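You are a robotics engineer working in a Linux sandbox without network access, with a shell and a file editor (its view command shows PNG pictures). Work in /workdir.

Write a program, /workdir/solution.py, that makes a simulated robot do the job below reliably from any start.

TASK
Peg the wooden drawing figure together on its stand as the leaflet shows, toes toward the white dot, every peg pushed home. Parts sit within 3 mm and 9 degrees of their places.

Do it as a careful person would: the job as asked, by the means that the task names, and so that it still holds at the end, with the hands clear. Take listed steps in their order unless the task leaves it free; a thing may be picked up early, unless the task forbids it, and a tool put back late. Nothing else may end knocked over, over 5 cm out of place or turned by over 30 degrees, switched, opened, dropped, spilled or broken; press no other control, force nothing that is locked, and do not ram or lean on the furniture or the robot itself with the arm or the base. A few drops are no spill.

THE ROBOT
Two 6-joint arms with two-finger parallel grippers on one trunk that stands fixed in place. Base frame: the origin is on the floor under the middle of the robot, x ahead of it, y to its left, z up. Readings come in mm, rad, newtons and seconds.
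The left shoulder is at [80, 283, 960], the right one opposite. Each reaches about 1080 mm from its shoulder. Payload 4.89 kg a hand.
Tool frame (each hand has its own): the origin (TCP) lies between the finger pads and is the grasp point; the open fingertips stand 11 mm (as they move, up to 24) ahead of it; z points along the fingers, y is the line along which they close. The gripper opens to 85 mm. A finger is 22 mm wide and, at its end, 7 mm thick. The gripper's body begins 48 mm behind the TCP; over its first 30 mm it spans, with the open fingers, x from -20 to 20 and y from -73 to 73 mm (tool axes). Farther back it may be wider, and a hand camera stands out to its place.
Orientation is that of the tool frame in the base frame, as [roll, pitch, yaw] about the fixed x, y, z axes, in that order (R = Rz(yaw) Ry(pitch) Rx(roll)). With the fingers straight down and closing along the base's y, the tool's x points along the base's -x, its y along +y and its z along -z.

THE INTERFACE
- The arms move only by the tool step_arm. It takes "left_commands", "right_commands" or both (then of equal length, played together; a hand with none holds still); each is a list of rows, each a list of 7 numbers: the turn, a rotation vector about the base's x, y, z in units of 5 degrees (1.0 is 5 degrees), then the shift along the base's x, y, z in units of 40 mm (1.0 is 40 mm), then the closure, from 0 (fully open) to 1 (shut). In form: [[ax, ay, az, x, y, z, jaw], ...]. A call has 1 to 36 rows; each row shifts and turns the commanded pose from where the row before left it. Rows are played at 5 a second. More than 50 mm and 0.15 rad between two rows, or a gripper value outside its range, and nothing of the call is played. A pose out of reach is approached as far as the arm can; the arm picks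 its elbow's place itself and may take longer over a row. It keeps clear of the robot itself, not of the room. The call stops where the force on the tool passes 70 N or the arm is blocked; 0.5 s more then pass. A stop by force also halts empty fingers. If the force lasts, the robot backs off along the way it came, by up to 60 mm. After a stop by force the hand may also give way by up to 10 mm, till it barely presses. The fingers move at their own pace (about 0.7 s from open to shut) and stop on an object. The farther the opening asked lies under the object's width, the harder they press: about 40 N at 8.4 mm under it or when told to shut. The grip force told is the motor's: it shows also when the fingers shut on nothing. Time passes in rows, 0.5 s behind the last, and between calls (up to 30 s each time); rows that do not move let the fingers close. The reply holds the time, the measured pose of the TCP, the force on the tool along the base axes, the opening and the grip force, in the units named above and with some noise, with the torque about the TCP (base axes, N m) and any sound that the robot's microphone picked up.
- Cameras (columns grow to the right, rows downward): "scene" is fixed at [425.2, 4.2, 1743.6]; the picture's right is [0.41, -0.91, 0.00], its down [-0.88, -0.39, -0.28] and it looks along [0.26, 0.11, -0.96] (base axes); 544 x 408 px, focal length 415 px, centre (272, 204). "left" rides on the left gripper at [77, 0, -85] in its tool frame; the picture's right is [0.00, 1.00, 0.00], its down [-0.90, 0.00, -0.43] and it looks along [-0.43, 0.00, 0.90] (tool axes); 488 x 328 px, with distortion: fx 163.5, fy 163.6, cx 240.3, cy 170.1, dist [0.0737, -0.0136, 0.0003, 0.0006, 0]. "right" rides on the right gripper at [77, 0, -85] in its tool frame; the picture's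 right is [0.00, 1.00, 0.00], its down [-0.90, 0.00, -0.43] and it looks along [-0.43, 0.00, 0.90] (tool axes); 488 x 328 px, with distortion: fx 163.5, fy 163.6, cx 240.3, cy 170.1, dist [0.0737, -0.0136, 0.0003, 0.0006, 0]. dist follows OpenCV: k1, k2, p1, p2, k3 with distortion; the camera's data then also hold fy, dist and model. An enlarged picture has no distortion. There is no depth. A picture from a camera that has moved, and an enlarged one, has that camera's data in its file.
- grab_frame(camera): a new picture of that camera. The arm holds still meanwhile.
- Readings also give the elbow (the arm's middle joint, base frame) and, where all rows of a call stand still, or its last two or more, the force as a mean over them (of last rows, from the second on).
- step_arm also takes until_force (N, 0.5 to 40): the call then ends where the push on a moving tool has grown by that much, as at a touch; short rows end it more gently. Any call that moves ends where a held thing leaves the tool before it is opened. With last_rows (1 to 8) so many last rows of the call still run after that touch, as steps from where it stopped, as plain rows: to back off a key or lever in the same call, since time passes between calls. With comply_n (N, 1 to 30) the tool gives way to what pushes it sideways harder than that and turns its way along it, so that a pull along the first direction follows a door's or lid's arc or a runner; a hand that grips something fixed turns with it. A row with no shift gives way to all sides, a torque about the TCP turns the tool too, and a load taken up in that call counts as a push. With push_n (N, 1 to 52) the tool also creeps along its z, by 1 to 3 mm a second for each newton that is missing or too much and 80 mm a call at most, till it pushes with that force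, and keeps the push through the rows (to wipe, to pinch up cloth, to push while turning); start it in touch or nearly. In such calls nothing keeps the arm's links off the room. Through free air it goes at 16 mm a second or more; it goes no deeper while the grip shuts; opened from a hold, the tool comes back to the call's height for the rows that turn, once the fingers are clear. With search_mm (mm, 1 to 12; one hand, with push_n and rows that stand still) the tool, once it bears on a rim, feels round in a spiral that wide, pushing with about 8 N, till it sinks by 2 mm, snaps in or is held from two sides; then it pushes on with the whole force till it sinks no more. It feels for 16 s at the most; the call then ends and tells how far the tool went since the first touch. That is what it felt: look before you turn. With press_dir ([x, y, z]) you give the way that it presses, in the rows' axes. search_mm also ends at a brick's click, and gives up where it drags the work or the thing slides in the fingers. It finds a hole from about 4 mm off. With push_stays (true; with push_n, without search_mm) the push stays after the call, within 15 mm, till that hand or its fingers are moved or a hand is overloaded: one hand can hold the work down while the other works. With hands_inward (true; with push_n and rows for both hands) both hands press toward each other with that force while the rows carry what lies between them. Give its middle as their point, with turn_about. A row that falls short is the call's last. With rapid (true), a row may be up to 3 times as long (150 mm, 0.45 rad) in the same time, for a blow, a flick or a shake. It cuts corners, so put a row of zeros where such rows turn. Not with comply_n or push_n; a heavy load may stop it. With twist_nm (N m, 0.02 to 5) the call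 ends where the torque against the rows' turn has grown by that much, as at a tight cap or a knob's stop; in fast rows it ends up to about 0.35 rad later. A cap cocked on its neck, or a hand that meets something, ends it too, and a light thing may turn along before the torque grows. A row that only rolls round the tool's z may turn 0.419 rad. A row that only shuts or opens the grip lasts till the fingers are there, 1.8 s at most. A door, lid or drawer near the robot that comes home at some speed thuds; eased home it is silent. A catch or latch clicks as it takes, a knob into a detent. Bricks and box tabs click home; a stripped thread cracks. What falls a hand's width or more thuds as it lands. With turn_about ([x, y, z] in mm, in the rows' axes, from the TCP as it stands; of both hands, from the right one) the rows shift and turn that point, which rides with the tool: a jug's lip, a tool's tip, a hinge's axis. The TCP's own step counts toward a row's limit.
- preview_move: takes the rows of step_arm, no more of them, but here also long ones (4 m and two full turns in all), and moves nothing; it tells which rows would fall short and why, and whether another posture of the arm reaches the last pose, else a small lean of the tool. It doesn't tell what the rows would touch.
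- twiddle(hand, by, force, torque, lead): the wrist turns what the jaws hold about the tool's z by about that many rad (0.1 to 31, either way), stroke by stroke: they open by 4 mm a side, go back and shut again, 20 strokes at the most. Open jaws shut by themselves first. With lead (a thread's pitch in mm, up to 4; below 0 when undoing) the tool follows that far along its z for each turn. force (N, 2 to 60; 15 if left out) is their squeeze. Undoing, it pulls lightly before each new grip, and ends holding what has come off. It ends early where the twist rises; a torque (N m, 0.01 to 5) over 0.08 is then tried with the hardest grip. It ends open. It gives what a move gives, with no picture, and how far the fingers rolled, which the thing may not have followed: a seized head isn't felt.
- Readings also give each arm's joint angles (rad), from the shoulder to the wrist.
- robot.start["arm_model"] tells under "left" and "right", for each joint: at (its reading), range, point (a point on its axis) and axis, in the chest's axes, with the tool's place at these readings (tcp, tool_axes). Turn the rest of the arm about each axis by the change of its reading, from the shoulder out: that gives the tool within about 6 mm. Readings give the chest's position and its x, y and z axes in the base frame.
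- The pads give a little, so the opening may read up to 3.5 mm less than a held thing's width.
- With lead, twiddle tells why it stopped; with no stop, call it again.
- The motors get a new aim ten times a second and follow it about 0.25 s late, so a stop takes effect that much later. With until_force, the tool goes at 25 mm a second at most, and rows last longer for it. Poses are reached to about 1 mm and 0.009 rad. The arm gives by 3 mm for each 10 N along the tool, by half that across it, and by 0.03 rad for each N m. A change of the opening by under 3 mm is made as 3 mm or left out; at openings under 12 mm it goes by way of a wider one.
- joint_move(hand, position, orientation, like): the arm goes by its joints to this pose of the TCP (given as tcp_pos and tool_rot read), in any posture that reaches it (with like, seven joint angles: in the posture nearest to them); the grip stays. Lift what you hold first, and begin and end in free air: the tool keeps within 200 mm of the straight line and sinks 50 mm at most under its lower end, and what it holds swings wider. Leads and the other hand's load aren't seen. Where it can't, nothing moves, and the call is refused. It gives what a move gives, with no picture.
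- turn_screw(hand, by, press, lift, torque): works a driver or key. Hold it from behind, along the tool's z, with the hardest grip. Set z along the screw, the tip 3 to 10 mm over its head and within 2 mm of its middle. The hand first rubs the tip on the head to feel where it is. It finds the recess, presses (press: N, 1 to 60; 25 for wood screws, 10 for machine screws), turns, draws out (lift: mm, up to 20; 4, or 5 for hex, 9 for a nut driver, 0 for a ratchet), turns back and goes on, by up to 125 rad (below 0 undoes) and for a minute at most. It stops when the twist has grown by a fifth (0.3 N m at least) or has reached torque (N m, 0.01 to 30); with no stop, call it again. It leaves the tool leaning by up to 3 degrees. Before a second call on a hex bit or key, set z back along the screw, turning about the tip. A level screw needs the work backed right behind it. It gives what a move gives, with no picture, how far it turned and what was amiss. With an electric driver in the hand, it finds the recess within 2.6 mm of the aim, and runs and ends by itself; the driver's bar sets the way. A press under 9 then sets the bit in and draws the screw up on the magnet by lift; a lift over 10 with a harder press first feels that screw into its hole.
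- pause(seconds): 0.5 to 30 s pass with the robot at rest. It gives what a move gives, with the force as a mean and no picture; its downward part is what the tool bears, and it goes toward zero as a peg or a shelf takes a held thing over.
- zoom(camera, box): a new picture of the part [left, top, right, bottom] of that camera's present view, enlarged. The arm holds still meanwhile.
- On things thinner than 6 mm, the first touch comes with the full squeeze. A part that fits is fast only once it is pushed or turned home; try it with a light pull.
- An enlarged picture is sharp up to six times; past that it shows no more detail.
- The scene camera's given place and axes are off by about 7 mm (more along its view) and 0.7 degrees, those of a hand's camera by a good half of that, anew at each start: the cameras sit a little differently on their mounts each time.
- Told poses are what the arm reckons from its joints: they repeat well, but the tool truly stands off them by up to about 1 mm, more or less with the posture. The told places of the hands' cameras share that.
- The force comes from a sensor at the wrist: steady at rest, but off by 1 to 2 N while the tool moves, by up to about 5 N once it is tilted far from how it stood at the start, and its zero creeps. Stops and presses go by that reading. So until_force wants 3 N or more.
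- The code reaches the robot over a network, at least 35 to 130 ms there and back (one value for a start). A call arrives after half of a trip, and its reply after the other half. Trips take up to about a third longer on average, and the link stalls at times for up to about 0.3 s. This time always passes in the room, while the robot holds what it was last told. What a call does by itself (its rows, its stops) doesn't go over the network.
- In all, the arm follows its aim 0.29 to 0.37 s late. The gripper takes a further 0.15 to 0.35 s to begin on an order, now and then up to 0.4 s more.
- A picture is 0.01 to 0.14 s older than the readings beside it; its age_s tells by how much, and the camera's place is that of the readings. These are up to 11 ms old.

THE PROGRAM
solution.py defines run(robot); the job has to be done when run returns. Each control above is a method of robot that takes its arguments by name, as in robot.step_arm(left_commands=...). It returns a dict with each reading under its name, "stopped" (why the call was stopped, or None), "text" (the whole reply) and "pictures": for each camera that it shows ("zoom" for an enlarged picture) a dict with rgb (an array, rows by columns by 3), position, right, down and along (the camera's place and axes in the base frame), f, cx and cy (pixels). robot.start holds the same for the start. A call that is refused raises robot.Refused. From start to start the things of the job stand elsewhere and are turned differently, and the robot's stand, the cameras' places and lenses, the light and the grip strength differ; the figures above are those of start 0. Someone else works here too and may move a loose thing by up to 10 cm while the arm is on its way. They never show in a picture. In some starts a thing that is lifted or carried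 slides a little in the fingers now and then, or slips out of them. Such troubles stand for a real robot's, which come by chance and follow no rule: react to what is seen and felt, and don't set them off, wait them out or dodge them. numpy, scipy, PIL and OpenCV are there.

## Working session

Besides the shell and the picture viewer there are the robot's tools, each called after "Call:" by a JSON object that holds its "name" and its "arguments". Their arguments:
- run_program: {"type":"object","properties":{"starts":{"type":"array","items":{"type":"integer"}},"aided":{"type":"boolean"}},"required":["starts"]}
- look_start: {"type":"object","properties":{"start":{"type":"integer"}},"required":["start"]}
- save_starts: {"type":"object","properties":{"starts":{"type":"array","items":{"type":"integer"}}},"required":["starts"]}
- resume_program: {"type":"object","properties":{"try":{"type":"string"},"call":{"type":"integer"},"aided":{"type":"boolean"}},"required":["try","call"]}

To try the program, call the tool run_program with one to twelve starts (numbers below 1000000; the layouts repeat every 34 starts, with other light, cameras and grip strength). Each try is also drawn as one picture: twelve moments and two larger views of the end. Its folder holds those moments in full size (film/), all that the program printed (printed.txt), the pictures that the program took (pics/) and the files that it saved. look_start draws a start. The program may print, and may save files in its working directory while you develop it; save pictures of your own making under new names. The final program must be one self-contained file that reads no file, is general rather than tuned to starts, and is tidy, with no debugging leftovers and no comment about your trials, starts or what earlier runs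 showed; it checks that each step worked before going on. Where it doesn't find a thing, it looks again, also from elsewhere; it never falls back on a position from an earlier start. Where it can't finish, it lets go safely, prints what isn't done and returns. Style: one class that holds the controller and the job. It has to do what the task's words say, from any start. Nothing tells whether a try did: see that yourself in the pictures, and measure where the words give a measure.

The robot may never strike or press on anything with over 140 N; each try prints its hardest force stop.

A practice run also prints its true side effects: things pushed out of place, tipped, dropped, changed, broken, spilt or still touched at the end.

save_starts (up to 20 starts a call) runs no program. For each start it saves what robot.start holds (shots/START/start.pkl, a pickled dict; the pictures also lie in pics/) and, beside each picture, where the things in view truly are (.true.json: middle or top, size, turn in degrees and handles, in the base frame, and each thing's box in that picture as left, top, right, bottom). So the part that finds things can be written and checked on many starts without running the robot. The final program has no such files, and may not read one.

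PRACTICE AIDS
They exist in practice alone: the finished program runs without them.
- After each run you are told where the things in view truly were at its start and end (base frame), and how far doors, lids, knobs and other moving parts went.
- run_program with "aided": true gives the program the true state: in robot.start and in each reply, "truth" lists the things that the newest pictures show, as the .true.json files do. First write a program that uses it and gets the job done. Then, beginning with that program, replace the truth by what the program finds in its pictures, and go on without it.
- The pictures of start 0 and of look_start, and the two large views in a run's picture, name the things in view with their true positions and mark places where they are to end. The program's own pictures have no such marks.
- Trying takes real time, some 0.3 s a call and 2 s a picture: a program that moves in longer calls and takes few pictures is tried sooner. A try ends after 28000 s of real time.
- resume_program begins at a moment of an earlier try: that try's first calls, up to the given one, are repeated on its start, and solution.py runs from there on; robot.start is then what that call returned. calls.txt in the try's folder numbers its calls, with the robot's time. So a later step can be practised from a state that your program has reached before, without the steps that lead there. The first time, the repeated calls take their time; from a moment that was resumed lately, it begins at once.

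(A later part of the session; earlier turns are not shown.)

```bash
cd /workdir && cat dev/p2_arm.py dev/p3_vision.py
```

```text
# ---------------------------------------------------------------- the arms

SIDE = {"left": 1.0, "right": -1.0}
OTHER = {"left": "right", "right": "left"}
OPEN = 85.3                                     # the widest opening of the fingers
JOINT_LOW = np.array([-2.0, -1.2, 0.3, -1.05, 0.33, -2.97])
JOINT_HIGH = np.array([2.0, 1.8, 2.7, 4.66, 2.81, 2.97])
PARKED = np.array([-0.5, -0.15, 1.75, 1.6, np.pi / 2, -0.5])
CAMERA = frame(np.array([[0, 1, 0], [-0.902, 0, -0.4317], [-0.4317, 0, 0.902]]).T, [77, 0, -85])


def forward(hand, q):
    """The tool's pose, and the links as (from, to, radius), for joint angles (..., 6)."""
    s = SIDE[hand]
    out = bearing(-s * q[..., 0])
    across = s * cross(out, Z)
    lift, bend, pitch, wrist, roll = (a[..., None] for a in (
        q[..., 1], q[..., 1] + q[..., 2], q[..., 1] + q[..., 2] - q[..., 3], q[..., 4], s * q[..., 5]))
    shoulder = np.array([60, 420 * s, 960.0]) + 0 * out
    elbow = shoulder + 425 * (np.sin(lift) * out + np.cos(lift) * Z)
    cuff = elbow + 392 * (np.sin(bend) * out + np.cos(bend) * Z)
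    link = np.cos(pitch) * out - np.sin(pitch) * Z
    knuckle = cuff + 134 * across
    centre = knuckle + 100 * link
    z = np.cos(wrist) * across - s * np.sin(wrist) * cross(across, link)
    x = -np.cos(roll) * link + np.sin(roll) * cross(z, link)
    tool = frame(np.stack([x, cross(z, x), z], -1), centre + 242 * z)
    links = [(shoulder + 138 * across, elbow + 138 * across, 68, 6), (elbow, cuff, 52, 8),
             (cuff - 20 * across, knuckle, 48, 4), (knuckle - 25 * link, centre, 48, 4),
             (centre - 25 * z, centre + 95 * z, 47, 4)]
    return tool, links


def inverse(hand, tool):
    """Joint angles for tool poses (..., 4, 4), and how far they stay from their limits (< 0: no)."""
    s = SIDE[hand]
    x, z = tool[..., :3, 0], tool[..., :3, 2]
    centre = tool[..., :3, 3] - 242 * z - [60, 420 * s, 960]
    reach = np.sqrt(np.maximum(centre[..., 0] ** 2 + centre[..., 1] ** 2 - 134 ** 2, 1))
    azimuth = np.arctan2(centre[..., 1], centre[..., 0]) + s * np.arctan2(134, reach)
    out = bearing(azimuth)
    left = cross(Z, out)
    link = unit(cross(z, left))
    pitch = np.arctan2(-link[..., 2], (link * out).sum(-1))
    ahead, up = reach - 100 * np.cos(pitch), centre[..., 2] + 100 * np.sin(pitch)
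    bend = np.arccos(np.clip((ahead ** 2 + up ** 2 - 425 ** 2 - 392 ** 2) / (2 * 425 * 392), -1, 1))
    lift = np.arctan2(ahead, up) - np.arctan2(392 * np.sin(bend), 425 + 392 * np.cos(bend))
    q = np.stack([-s * azimuth, lift, bend, (lift + bend - pitch + 1.335) % (2 * np.pi) - 1.335,
                  np.arccos(np.clip(-s * (z * left).sum(-1), -1, 1)),
                  s * np.arctan2((cross(link, x) * z).sum(-1), -(link * x).sum(-1))], -1)
    return q, np.minimum(q - JOINT_LOW, JOINT_HIGH - q).min(-1)


def fingertip(gap):
    """How far the fingertips stand ahead of the TCP."""
    return np.sqrt(58.5 ** 2 - (gap / 2 - 5.5) ** 2) - 34.4


def gripper_balls(gap):
    """Balls (x, y, z, radius) that fill the gripper, in the tool's axes."""
    half, tip = gap / 2, fingertip(gap)
    elbow = np.array([half + 23, tip - 50])
    crank = np.array([64 - 4 * (1 - gap / OPEN), -86 + 23 * (1 - gap / OPEN)])
    side = [grid((-10.5, -5, 0, 5, 10.5), (half + 0.5, half + 6.5), [tip - 0.5], [0.5]),
            grid((-7.5, -2.5, 2.5, 7.5), [half + 3.6], tip - np.arange(3.6, 38, 5), [3.6]),
            grid((-4, 4), [half + 6.5], tip - np.array([20, 27, 34]), [5.5]),
            grid((-9, 0, 9), (half + 7, half + 19), [tip - 46], [9.5]),
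            *[grid((-7, 7), [y], [z], [11]) for y, z in np.linspace(elbow, crank, 4)[1:]],
            grid([0], (14, 38), (-68, -85), [22])]
    body = [[0, 0, -118, 45], [-42, 0, -112, 26], [50, 0, -108, 13], [83, 0, -97, 25]]
    return np.concatenate(side + [balls * [1, -1, 1, 1] for balls in side] + [body])


def arm_balls(hand, q, gap, load=None):
    """Centres (..., m, 3) and radii (m) of balls that fill the arm, its gripper and the points load."""
    tool, links = forward(hand, q)
    balls = gripper_balls(gap)
    if load is not None:
        balls = np.concatenate([balls, np.c_[load, np.ones(len(load))]])
    centres = [apply(tool, balls[:, :3])] + [np.moveaxis(np.linspace(a, b, n), 0, -2) for a, b, _, n in links]
    return np.concatenate(centres, -2), np.concatenate([balls[:, 3]] + [[r] * n for _, _, r, n in links])


def sight_clearance(eye, points, centres, radii):
    """By how much the lines from eye (..., 3) to points (n, 3) pass the balls: (..., n)."""
    rays, offsets = points - eye[..., None, :], centres - eye[..., None, :]
    lengths = (rays ** 2).sum(-1)[..., None]
    dots = rays @ np.swapaxes(offsets, -1, -2)
    along = np.clip(dots / lengths, 0, 1)
    squares = (offsets ** 2).sum(-1)[..., None, :] - 2 * along * dots + along ** 2 * lengths
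    return (np.sqrt(np.maximum(squares, 0)) - radii).min(-1, initial=1e3)


def ball_gaps(centres, radii, fixed, fixed_radii):
    """The least gap between each set of balls (n, m, 3) and the fixed balls."""
    keep = fixed_radii > 3
    fixed, fixed_radii = fixed[keep], fixed_radii[keep]
    squares = (centres ** 2).sum(-1)[..., None] - 2 * centres @ fixed.T + (fixed ** 2).sum(-1)
    return (np.sqrt(np.maximum(squares, 0)) - radii[:, None] - fixed_radii).min((1, 2), initial=1e3)


# ---------------------------------------------------------------- seeing

# For each paint: the range of its hue, in degrees of the plane of tints, and its least chroma.
HUES = {LIGHT: (54, 105, 0.25), BROWN: (33, 55, 0.28), RED: (-15, 9, 0.5), MAHOGANY: (9, 33, 0.17)}


def project(view, points):
    local = (points - view.T[:3, 3]) @ view.T[:3, :3]
    return local[..., :2] / np.maximum(local[..., 2:], 1) * view.f + view.centre


def pixels_per_mm(view, p):
    return view.f / max((p - view.T[:3, 3]) @ view.T[:3, 2], 1)


def sample(image, pixels):
    pixels = pixels.astype(np.float32)
    return cv2.remap(image, pixels[..., 0], pixels[..., 1], cv2.INTER_LINEAR).astype(np.float32)


def plan_of(view, image, corner, size, height, cell):
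    """The image as it falls on the level plane at height; rows run along x from corner, columns along y."""
    K = np.array([[view.f, 0, view.centre[0]], [0, view.f, view.centre[1]], [0, 0, 1]])
    H = K @ view.T[:3, :3].T @ np.stack([cell * Y, cell * X, np.append(corner, height) - view.T[:3, 3]], 1)
    plan = cv2.warpPerspective(image, H, (int(size[1]), int(size[0])), flags=cv2.INTER_LINEAR | cv2.WARP_INVERSE_MAP)
    plan[H[2, 0] * np.arange(size[1]) + H[2, 1] * np.arange(size[0])[:, None] + H[2, 2] < 1] = 0
    return plan


def ramp(value, none, full):
    return np.clip((value - none) / (full - none), 0, 1)


def tints(colours):
    """Logarithms of red over green and of green over blue."""
    logs = np.log(np.asarray(colours, np.float32) + 4)
    return logs[..., 0] - logs[..., 1], logs[..., 1] - logs[..., 2]


def looks_like(colours, paint):
    """How well colours go with a paint, from 0 to 1."""
    colours = np.asarray(colours, np.float32)
    redness, yellowness = tints(colours)
    hue, chroma = np.degrees(np.arctan2(yellowness, redness)), np.hypot(redness, yellowness)
    low, high, vivid = HUES[paint]
    if paint == BROWN:
        high = high + 25 * ramp(colours[..., 0], 235, 250) * ramp(colours[..., 1], 235, 200)
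    likeness = ramp(hue, low - 3, low + 3) * ramp(hue, high + 3, high - 3) * ramp(chroma, 0.6 * vivid, vivid)
    if paint == LIGHT:
        return np.maximum(likeness, 0.8 * ramp(colours[..., 1], 225, 245))
    return likeness


def hidden(points, eye, body, spare=None):
    """Which points the body hides from eye, its piece number spare left out."""
    back = inv(body.T)
    eye, rays = point(back, eye), (points - eye) @ back[:3, :3].T
    gone, directions = np.zeros(len(points), bool), unit(rays)
    for k, piece in enumerate(body.shape.pieces):
        if k == spare or piece.facing is not None:
            continue
        near = ~gone & (norm(cross(directions, piece.centre - eye)) < piece.radius)
        if near.any():
            rates = rays[near] @ piece.planes[:, :3].T + 1e-12
            crossings = -(piece.planes[:, :3] @ eye + piece.planes[:, 3] - 0.05) / rates
            enter = np.where(rates < 0, crossings, 0).max(1)
            gone[near] = enter < np.where(rates > 0, crossings, 1).min(1, initial=1)
    return gone


def outline(body, view, others=(), spacing=3.5):
    """Points on the body's visible outlines, with their outward normals in the picture."""
    eye, rows = view.T[:3, 3], []
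    if pixels_per_mm(view, middle(body)) > view.f / 25:
        return None
    for k, piece in enumerate(body.shape.pieces):
        corners = apply(body.T, piece.points)
        pixels = project(view, corners)
        a = cv2.convexHull(pixels.astype(np.float32), returnPoints=False)[:, 0]
        b = np.roll(a, -1)
        lengths = norm(pixels[b] - pixels[a]) + 1e-9
        run = np.cumsum(lengths)
        count = int(np.clip(run[-1] / spacing, 8, 160))
        at = (np.arange(count) + 0.5) * run[-1] / count
        side = np.searchsorted(run, at)
        a, b, share = a[side], b[side], ((run[side] - at) / lengths[side])[:, None]
        points = corners[a] * share + corners[b] * (1 - share)
        normals = unit((pixels[b] - pixels[a])[:, ::-1] * [1, -1])
        keep = sample(view.free, project(view, points)[None])[0] > 0.99
        if piece.facing is not None:
            keep &= (piece.facing[a] @ body.T[:3, :3].T * unit(eye - points)).sum(1) > 0.15
            keep &= (piece.facing.mean(0) @ body.T[:3, :3].T * unit(eye - points)).sum(1) > 0.2
        if keep.any():
            keep[keep] = ~hidden(points[keep], eye, body, k if piece.facing is None else piece.owner)
        rows.append(np.c_[points, normals, np.tile([piece.paint, run[-1] / count, k], (count, 1))][keep])
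    rows = np.concatenate(rows)
    rays = np.reshape([middle(other) for other in others], (-1, 3)) - eye
    for other, aside in zip(others, norm(cross(rays, unit(middle(body) - eye)))):
        if other is not body and len(rows) and aside < 1.2 * (other.shape.radius + body.shape.radius):
            rows = rows[~hidden(rows[:, :3], eye, other)]
    if len(rows) < 3:
        return None
    scale = pixels_per_mm(view, middle(body))
    return SimpleNamespace(points=rows[:, :3], normals=rows[:, 3:5], paints=rows[:, 5].astype(int),
                           lengths=rows[:, 6] / scale, pieces=rows[:, 7].astype(int), scale=scale)


def find_edges(view, rim, reach):
    """For each outline point: how many pixels outward the likeliest edge lies, and how good it is."""
    span = max(reach * rim.scale, 1.5)
    per_pixel = 2 if span < 10 else 1
    count = int(np.ceil((span + 2.5) * per_pixel))
    offsets = np.arange(-count, count + 1) / per_pixel
    pixels = project(view, rim.points)[:, None] + offsets[:, None] * rim.normals[:, None]
    tangents = rim.normals[:, None, ::-1] * [1, -1]
    colours = sum(sample(view.image, pixels + t * tangents) for t in (-1, 0, 1)) / 3
    change = colours[:, 3 * per_pixel:-per_pixel] - colours[:, per_pixel:-3 * per_pixel]
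    inner, outer = colours[:, :-4 * per_pixel], colours[:, 4 * per_pixel:]
    offsets = offsets[2 * per_pixel:-2 * per_pixel]
    steep = norm(change)
    contrast = steep / (norm(inner + outer) / 2 + 40)
    score = contrast / (contrast + 0.1) * ramp(contrast, 0.015, 0.05)
    for paint in np.unique(rim.paints):
        rows = rim.paints == paint
        if paint in (DARK, WHITE):
            score[rows] *= (change[rows].sum(-1) > 0) == (paint == DARK)
        else:
            score[rows] *= (0.15 + 0.85 * looks_like(inner[rows], paint)) * (1 - 0.35 * looks_like(outer[rows], paint))
    score *= sample(view.free, pixels[:, 2 * per_pixel:-2 * per_pixel]) > 0.99
    score[:, 1:-1] *= (steep[:, 1:-1] >= steep[:, 2:]) & (steep[:, 1:-1] >= steep[:, :-2])
    best = 1 + (score * np.exp(-0.5 * (offsets / span) ** 2))[:, 1:-1].argmax(1)
    rows = np.arange(len(best))
    before, peak, after = steep[rows, best - 1], steep[rows, best], steep[rows, best + 1]
    between = np.clip((after - before) / np.maximum(2 * peak - before - after, 1e-3) / 2, -0.5, 0.5)
    return offsets[best] + between / per_pixel, score[rows, best]


def leeway(turns, shifts, axes=np.eye(3)):
    """The weights of a prior that lets a pose turn (degrees) and shift (mm) so much about given axes."""
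    blocks = np.kron(np.eye(2), axes)
    return blocks @ np.diag(np.r_[rad(np.ones(3) * turns), np.ones(3) * shifts] ** -2.0) @ blocks.T


def fit(groups, views, reaches, others=(), mounts=()):
    """Moves bodies, and cameras on their mounts, till the outlines lie on the edges in the pictures.

    groups: (bodies that move as one, leeway); mounts: (views that share an error, leeway in camera axes).
    """
    everything = [body for bodies, _ in groups for body in bodies]
    everything += [other for other in others if not any(other is body for body in everything)]
    size = 6 * (len(groups) + len(mounts))
    prior, total = np.zeros((size, size)), np.zeros(size)
    for k, (_, weights) in enumerate([*groups, *mounts]):
        prior[6 * k:6 * k + 6, 6 * k:6 * k + 6] = weights
    for reach in reaches:
        centres = [middle(bodies[0]) for bodies, _ in groups]
        slopes, misses, weights, widths = [], [], [], []
        for (k, (bodies, _)), view in itertools.product(enumerate(groups), views):
            for body in bodies:
                rim = outline(body, view, everything)
                if rim is None:
                    continue
                offsets, quality = find_edges(view, rim, reach)
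                local = (rim.points - view.T[:3, 3]) @ view.T[:3, :3]
                push = np.c_[rim.normals, -(rim.normals * local[:, :2]).sum(1) / local[:, 2]] * view.f / local[:, 2:]
                outward = push @ view.T[:3, :3].T
                slope = np.zeros((len(local), size))
                slope[:, 6 * k:6 * k + 6] = np.c_[cross(rim.points - centres[k], outward), outward]
                for m, (mounted, _) in enumerate(mounts, len(groups)):
                    if any(view is one for one in mounted):
                        slope[:, 6 * m:6 * m + 6] = -np.c_[cross(local, push), push]
                slopes.append(slope)
                misses.append(offsets)
                weights.append(quality * rim.lengths / (1 + (0.3 * rim.scale) ** 2) / 3)
                widths.append(np.full(len(local), max(0.4 * reach * rim.scale, 0.8)))
        if not slopes:
            return
        slopes, misses, weights, widths = map(np.concatenate, (slopes, misses, weights, widths))
        step = np.zeros(size)
        for slack in (3, 2, 1.4, 1, 1, 1):
            trusted = slopes.T * weights / (1 + ((slopes @ step - misses) / (widths * slack)) ** 2) ** 2
            step = np.linalg.solve(trusted @ slopes + prior, trusted @ misses - prior @ total)
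        total += step
        twists = step.reshape(-1, 6)
        for (bodies, _), centre, twist in zip(groups, centres, twists):
            for body in bodies:
                body.T = nudged(body.T, twist, centre)
        for (mounted, _), twist in zip(mounts, twists[len(groups):]):
            for view in mounted:
                view.T = view.T @ nudged(np.eye(4), twist, np.zeros(3))


def evidence(body, views, others=(), within=0.35):
    """Per view: the length of the body's outline that lies on a fitting edge, and that is in sight."""
    found = np.zeros((len(views), 2))
    for k, view in enumerate(views):
        rim = outline(body, view, others)
        if rim is not None:
            width = max(within * rim.scale, 1.0)
            offsets, quality = find_edges(view, rim, 2 * width / rim.scale)
            found[k] = rim.lengths @ (ramp(quality, 0.08, 0.35) * ramp(np.abs(offsets), 1.5 * width, 0.5 * width)), rim.lengths.sum()
    return found


def match(body, views, others=(), within=0.35):
    """The share of the body's outline that the pictures bear out."""
    met, seen = evidence(body, views, others, within).sum(0)
    return met / (seen + 5)


def find_stand(view, region, height, cell=2.0):
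    """The stand where the picture shows a brown disc with a white dot, or None."""
    size = ((region[1] - region[0]) / cell).astype(int)
    plan = plan_of(view, view.image, region[0], size, height, cell).astype(np.float32)
    free = (plan_of(view, view.free, region[0], size, height, cell) > 0).astype(np.float32)
    redness = np.clip(tints(plan)[0], 0, 0.45) * free
    radii = norm(grid(*[np.arange(-40, 41) * cell] * 2)).reshape(81, 81)
    means, shares = [], []
    for mask in (radii < 55, (radii > 66) & (radii < 80)):
        kernel = (mask / mask.sum()).astype(np.float32)
        shares.append(cv2.filter2D(free, -1, kernel, borderType=cv2.BORDER_CONSTANT))
        means.append(cv2.filter2D(redness, -1, kernel, borderType=cv2.BORDER_CONSTANT) / (shares[-1] + 0.02))
    score = (means[0] - means[1]) * (shares[0] > 0.6) * (shares[1] > 0.4)
    if score.max() < 0.12:
        return None
    centre = np.array(np.unravel_index(score.argmax(), score.shape))
    angles = rad(np.arange(0, 360, 2))
    ring = centre + 48 / cell * bearing(angles)[:, :2]
    blue = cv2.GaussianBlur(plan[..., 2], (0, 0), 3 / cell)
    dot = angles[sample(blue, ring[None, :, ::-1])[0].argmax()]
    stand = thing("stand", shift(np.append(region[0] + centre * cell, height)) @ spin((dot - np.pi / 2) * Z))
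    fit([([stand], leeway([0.3, 0.3, 10], 15))], [view], (8, 6, 4, 3, 2, 1))
    return stand if match(stand, [view], within=0.8) > 0.45 else None


def camera_pose(picture):
    axes = np.stack([picture["right"], picture["down"], picture["along"]], 1)
    return frame(Rotation.from_matrix(axes).as_matrix(), picture["position"])


def stitch(tiles, gains):
    """One evenly exposed view out of enlarged pictures that a camera took from one place."""
    f = tiles[0]["f"]
    boxes = np.array([(np.array([(0, 0), tile["rgb"].shape[1::-1]]) - [tile["cx"], tile["cy"]]) * f / tile["f"]
                      for tile in tiles])
    corner = boxes[:, 0].min(0)
    size = tuple(np.round(boxes[:, 1].max(0) - corner).astype(int).tolist())
    total, weight = np.zeros(size[::-1] + (3,), np.float32), np.zeros(size[::-1], np.float32)
    exposures = []
    for tile, box in zip(tiles, boxes):
        scale = f / tile["f"]
        warp = np.c_[np.eye(2) * scale, box[0] - corner + (scale - 1) / 2]
        rgb = cv2.GaussianBlur(tile["rgb"].astype(np.float32), (0, 0), 0.6)
        rgb = cv2.warpAffine(rgb, warp, size, borderMode=cv2.BORDER_REPLICATE)
        inward = np.minimum.outer(*[np.minimum(np.arange(n), np.arange(n)[::-1]) for n in tile["rgb"].shape[:2]])
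        share = cv2.warpAffine(inward.astype(np.float32), warp, size)
        both = (share > 1) & (weight > 1) & (rgb[..., 2] < 200)
        exposures.append(np.median((total[both, 2] / weight[both] + 2) / (rgb[both, 2] + 2)) if both.any() else 1)
        total += rgb * (exposures[-1] * share)[..., None]
        weight += share
    image = total * gains.astype(np.float32) / np.maximum(weight * np.median(exposures), 1e-3)[..., None]
    free = cv2.erode((weight > 0).astype(np.uint8), np.ones((3, 3)), borderType=cv2.BORDER_CONSTANT, borderValue=0)
    return SimpleNamespace(T=camera_pose(tiles[0]), f=f, centre=-corner - 0.5, free=free,
                           image=(image + 0.5).clip(0, 255).astype(np.uint8))


def blank_out(view, centres, radii):
    """Marks what the balls hide as not free to see."""
    for centre, radius in zip(centres, radii + 0.4):
        ray = centre - view.T[:3, 3]
        if norm(ray) > radius + 15:
            ring = ray + (CIRCLE @ swing(Z, unit(ray))[:3, :3].T) * radius / np.sqrt(1 - (radius / norm(ray)) ** 2)
            ring = ring[unit(ring) @ view.T[:3, 2] > 0.1]
            if len(ring) > 2:
                polygon = cv2.convexHull(project(view, view.T[:3, 3] + ring).round().astype(np.int32))
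                cv2.fillConvexPoly(view.free, polygon, 0)
```

```bash
cd /workdir && cat dev/p4_survey.py
```

```text
# ---------------------------------------------------------------- finding loose parts

TABLE_GUESS = 730.0                             # only to aim the first pictures; it is measured then
REGION = np.array([[560.0, -560.0], [1040.0, 620.0]])   # the part of the table that the arms can work on
FIELD = np.array([1.32, 0.9])                   # tangents of half a hand camera's field of view
# Azimuth and elevation of the camera from the stand, its distance, and the roll of the wrist.
CALIBRATION_VIEWS = [(180, 75, 240, 0), (150, 75, 370, -70), (100, 50, 250, -130), (200, 45, 250, -150),
                     (150, 45, 240, -50), (110, 50, 250, 30), (180, 70, 240, 90), (215, 50, 250, 60)]
# Where the camera goes for a survey: x, y from the stand, and height over the table.
STATIONS = np.array([(540, 0, 270), (540, 240, 270), (560, 460, 270), (700, 330, 300), (880, 440, 270),
                     (880, 160, 270), (720, 0, 300), (880, -160, 270), (880, -480, 270), (700, -340, 300),
                     (560, -490, 270), (540, -240, 270)], float)
CELL = 2.0                                      # size of the cells in which space is carved
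SPREAD = grid(*[(-2.5, 0, 2.5)] * 3)
LEAFLET_LEAN = 0.15
Setback = RuntimeError


def layer(view, image):
    """A picture of half the size with what is free to see, as a weight, in one more channel."""
    image = np.dstack([image * view.free[..., None], view.free]).astype(np.float32)
    small = (255 * cv2.pyrDown(image)).astype(np.uint8)
    return SimpleNamespace(T=view.T, f=view.f / 2, centre=view.centre / 2, image=small)


def mean_plan(layers, region, height):
    """The mean of the layers on a level plane, where enough of them show it."""
    size = ((region[1] - region[0]) / CELL).astype(int)
    total = sum(plan_of(one, one.image, region[0], size, height, CELL).astype(np.float32) for one in layers) / 255
    return total[..., :-1] / np.maximum(total[..., -1:], 2.5)


def opened(mask, width):
    return cv2.morphologyEx(mask.astype(np.uint8), cv2.MORPH_OPEN, np.ones((int(width / CELL) | 1,) * 2)) > 0


def find_board(views, region, table):
    """The pose of the felt board's top, found by the racks on it, and these racks."""
    height = table + BOARD_HEIGHT
    plan = mean_plan([layer(view, looks_like(view.image, MAHOGANY)[..., None]) for view in views],
                     region, height + RACK_HEIGHT)[..., 0]
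    plan = cv2.blur(plan, (5, 5)) - 0.4
    tops = (RACK_PLACES[:, None] + grid(np.linspace(-18, 18, 5), np.linspace(-103, 103, 24), [0])).reshape(-1, 3)
    best = (0, None)
    for turn in spin(rad(np.arange(-20, 21))[:, None] * Z):
        kernel = np.zeros((401, 401), np.float32)
        kernel[tuple((apply(turn, tops)[:, :2] / CELL + 200.5).astype(int).T)] = 1 / len(tops)
        score = cv2.filter2D(plan, -1, kernel, borderType=cv2.BORDER_CONSTANT)
        if score.max() > best[0]:
            place = region[0] + CELL * np.array(np.unravel_index(score.argmax(), score.shape))
            best = (score.max(), shift(np.append(place, height)) @ turn)
    if best[0] < 0.2:
        raise Setback("the board was not found")
    racks = [thing("rack", best[1] @ shift(place)) for place in RACK_PLACES]
    fit([(racks, leeway([0.01, 0.01, 2], [4, 4, 0.1]))], views, (4, 2, 1))
    return racks[0].T @ shift(-RACK_PLACES[0]), racks


def on_board(board, points, margin=0.0):
    return (np.abs((points - board[:3, 3]) @ board[:3, :2]) < BOARD + margin).all(-1)


def ground(board, points, margin=0.0):
    """The height of the table, the board or the rack that lies under each point."""
    local = (points - board[:3, 3]) @ board[:3, :2]
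    on_rack = (np.abs(local[..., None, :] - RACK_PLACES[:, :2]) < KIT["rack"].corners[:, :2].max(0) + margin).all(-1)
    return board[2, 3] + RACK_HEIGHT * on_rack.any(-1) - BOARD_HEIGHT * ~on_board(board, points, margin)


def find_clutter(views, board):
    """Points on what else stands round the board: the leaflet behind it, and low things beside it."""
    table = board[2, 3] - BOARD_HEIGHT
    region = board[:2, 3] + np.array([[-BOARD[0], -BOARD[1] - 150], [BOARD[0] + 170, BOARD[1] + 200]])
    layers = []
    for view in views:
        redness, yellowness = tints(view.image)
        exposed = SimpleNamespace(**{**vars(view), "free": view.free * (view.image.min(2) < 245)})
        layers.append(layer(exposed, np.dstack([(yellowness > 0.17) & (yellowness < 0.55) | (redness < -0.12)])))
    spots = grid(*[low + CELL * np.arange(int((high - low) / CELL)) for low, high in region.T], [table])
    odd = mean_plan(layers, region, table)[..., 0] < 0.5
    odd = opened(odd & ~on_board(board, spots, 4).reshape(odd.shape), 30)
    spots = thinned(spots[odd.ravel()], 9)
    behind = (spots - board[:3, 3]) @ board[:3, :2]
    behind = (behind[:, 0] > BOARD[0]) & (np.abs(behind[:, 1]) < BOARD[1] - 30)
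    front = spots[behind]
    front = front[front[:, 0] < [front[np.abs(front[:, 1] - y) < 9, 0].min() + 12 for y in front[:, 1]]]
    wall = front[:, None] + np.arange(0, 340, 10)[:, None] * [LEAFLET_LEAN, 0, 1]
    heaps = spots[~behind][:, None] + np.arange(10, 70, 15)[:, None] * Z
    return np.concatenate([wall.reshape(-1, 3), heaps.reshape(-1, 3)]), spots


def foreground(view, board):
    """How much each pixel looks like a part's light wood, brown wood or red felt, as a layer.

    The bare table has the colour of the light wood; it is told by being a wide area with no edge in it.
    """
    maps = np.dstack([looks_like(view.image, paint) for paint in (LIGHT, BROWN, RED)])
    scale = view.f / 1.1 / (view.T[2, 3] - board[2, 3])
    logs = cv2.GaussianBlur(np.log(view.image + np.float32(10)), (0, 0), 0.6 + 0.5 * scale)
    steep = np.hypot(*[cv2.Sobel(logs, -1, k, 1 - k) for k in (0, 1)]).max(2) / 8 * scale
    inland = cv2.distanceTransform(((steep < 0.035) & (maps.max(2) > 0.1)).astype(np.uint8), cv2.DIST_L2, 3)
    rim = project(view, apply(board, grid(*[np.linspace(3 - half, half - 3, 30) for half in BOARD], [0])))
    cv2.fillConvexPoly(inland, cv2.convexHull(rim.clip(-2e4, 2e4).astype(np.int32)), 0)
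    _, labels, sizes, _ = cv2.connectedComponentsWithStats((inland > 2.5 * scale).astype(np.uint8))
    wide = (sizes[:, 4] > 2500 * scale ** 2)[labels] & (labels > 0)
    maps *= (cv2.distanceTransform((~wide).astype(np.uint8), cv2.DIST_L2, 3) > 4.5 * scale)[..., None]
    return layer(view, maps)


def carve(views, region, board):
    """For each cell over the region and each paint of the parts, how sure it is to be filled: 0 to 255."""
    layers = [foreground(view, board) for view in views]
    slices = []
    for height in board[2, 3] - BOARD_HEIGHT + np.arange(0, 96, CELL):
        paints = mean_plan(layers, region, height)
        filled = paints.sum(-1, keepdims=True)
        slices.append((255 * ramp(filled, 0.5, 0.85) * ramp(paints, 0.1, 0.4)).astype(np.uint8))
    return SimpleNamespace(cells=np.stack(slices, 2), origin=np.append(region[0], board[2, 3] - BOARD_HEIGHT))


def cell_index(space, points):
    return tuple(np.moveaxis(((points - space.origin) / CELL + 0.5).astype(int).clip(
        0, np.array(space.cells.shape[:3]) - 1), -1, 0))


def fill(space, shape, poses):
    """The share of the shape that lies in cells of the right paint, at each pose."""
    step = len(shape.core) // 130 | 1
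    return space.cells[cell_index(space, apply(poses, shape.core[::step])) + (shape.paints[::step],)].mean(-1) / 255


def proposals(space, kinds, board):
    """Parts at rest that would fit into the carved space."""
    columns = np.argwhere(space.cells.max((2, 3)) > 128)
    spots = np.c_[space.origin[:2] + CELL * columns, np.zeros(len(columns))]
    spots[:, 2] = ground(board, spots)
    racked = spots[:, 2] > board[2, 3] + 1
    strides, found = np.array(space.cells.strides[:3]), []
    for shape, kind in ((KIT[kind], kind) for kind in kinds):
        step = len(shape.core) // 100 | 1
        leaning = [point(spin(lean * unit(cross(up, Z))), up) for up in shape.rests for lean in (-0.25, 0.25)
                   if abs(up[2]) < 0.3 and shape.radius > 24]
        for way, up in enumerate(shape.rests + leaning):
            lying = swing(up, Z) @ shift(-shape.centre)
            lying = shift(-apply(lying, shape.corners)[:, 2].min() * Z) @ lying
            places = np.r_[spots, spots[racked] - (PEG if up[2] > 0.99 else RACK_HEIGHT) * Z]
            places = places[space.cells[cell_index(space, places + point(lying, shape.centre))].max(-1) > 128]
            count = 1 if shape.fold == 0 and abs(up[2]) > 0.99 else int(np.clip(shape.radius, 18, 40))
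            full = np.pi if shape.fold == 2 and abs(up[2]) > 0.99 else 2 * np.pi
            turns = spin(np.linspace(0, full, count, endpoint=False)[:, None] * Z) @ lying
            starts = np.stack(cell_index(space, places), 1) @ strides
            offsets = np.round(apply(turns, shape.core[::step]) / CELL).astype(int) @ strides + shape.paints[::step]
            fills = np.stack([space.cells.take(starts[:, None] + row, mode="clip").mean(1) for row in offsets], 1)
            tree = cKDTree(places)
            for _ in range(80):
                if fills.max(initial=0) < 128:
                    break
                place, turn = np.unravel_index(fills.argmax(), fills.shape)
                found.append(thing(kind, shift(places[place]) @ turns[turn]))
                found[-1].way = (kind, way)
                alike = (turn + np.arange(-(count // 10), count // 10 + 1)) % count
                fills[np.ix_(tree.query_ball_point(places[place], 10), alike)] = 0
    return found


def settle(space, part, random):
    """Shakes the part's pose into the carved space."""
    for size in (1, 1, 0.7, 0.5, 0.3):
        twists = random.normal(0, size, (80, 6)) * np.repeat([3 / part.shape.radius, 1.5], 3)
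        fills = fill(space, part.shape, nudged(part.T, twists, middle(part)))
        part.T = nudged(part.T, twists[np.argsort(fills)[-10:]].mean(0), middle(part))


def nearest_views(views, p, count):
    showing = [view for view in views if sample(view.free, project(view, p[None])[None])[0, 0] > 0.5]
    return sorted(showing, key=lambda view: norm(view.T[:3, 3] - p) ** 2 / (view.T[2, 3] - p[2]) / view.f)[:count]


def best_rival(rivals, views, others):
    """Of several guesses at one place, the one that the views bear out best, fitted to them; or None."""
    for keep, count, reaches in ((6, 4, (3, 2)), (1, 7, (2, 1.5, 1))):
        for part in rivals:
            fit([([part], leeway(15, 5))], views[:count], reaches, others)
            met, length = evidence(part, views[:count], others, 0.6).sum(0)
            part.match, part.score = met / (length + 5), met - 1.2 * (length - met)
        rivals = sorted((part for part in rivals if part.match > 0.3), key=lambda part: -part.score)[:keep]
    return rivals[0] if rivals and rivals[0].match > 0.5 else None


def find_parts(views, region, wanted, known, board, clutter, random):
    """The wanted kinds of part (a list with repeats) that the views show in the region, next to the known."""
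    space, found = carve(views, region + [[-40], [40]], board), []

    def explain(body):
        space.cells[cell_index(space, (apply(body.T, body.shape.core)[:, None] + SPREAD).reshape(-1, 3))] = 0

    def worth(part):
        inside = ((middle(part)[:2] > region[0]) & (middle(part)[:2] < region[1])).all()
        return inside * (fill(space, part.shape, part.T) - 0.45) * part.shape.volume ** 0.5

    def missing():
        sure = [part.kind for part in found if part.match > 0.6]
        return [kind for kind in sorted(set(wanted)) if sure.count(kind) < wanted.count(kind)]

    for body in known:
        if body.kind != "rack":
            explain(body)
    space.cells[cell_index(space, (clutter[:, None] + 2 * grid(*[range(-4, 5)] * 2, [0])).reshape(-1, 3))[:2]] = 0
    for _ in range(3):
        options, before, misses = proposals(space, missing(), board), len(found), 0
        centres, worths = np.reshape([middle(part) for part in options], (-1, 3)), np.array([*map(worth, options)])
        while misses < 14:
            needed = worths * np.isin([part.kind for part in options], missing())
            if not (needed > 0).any():
                break
            centre = centres[needed.argmax()]
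            near = np.flatnonzero((norm(centres - centre) < 12) & (worths > 0.35 * needed.max()))
            rivals = [options[k] for k in near[np.argsort(-worths[near])]]
            ranks = [sum(one.way == part.way for one in rivals[:k]) for k, part in enumerate(rivals)]
            rivals = [rivals[k] for k in np.argsort(ranks, kind="stable")[:36]]
            worths[near] = 0
            for part in rivals[:3]:
                rivals.append(thing(part.kind, part.T))
                settle(space, rivals[-1], random)
            part = best_rival(rivals, nearest_views(views, centre, 7), known + found)
            if part is None:
                misses += 1
                continue
            found.append(part)
            explain(part)
            for k in np.flatnonzero((norm(centres - centre) < 80) & (worths > 0)):
                worths[k] = worth(options[k])
        if len(found) == before:
            break
    return [part for kind in sorted(set(wanted)) for part in sorted(
        (part for part in found if part.kind == kind), key=lambda part: -part.match)[:wanted.count(kind)]], found
```

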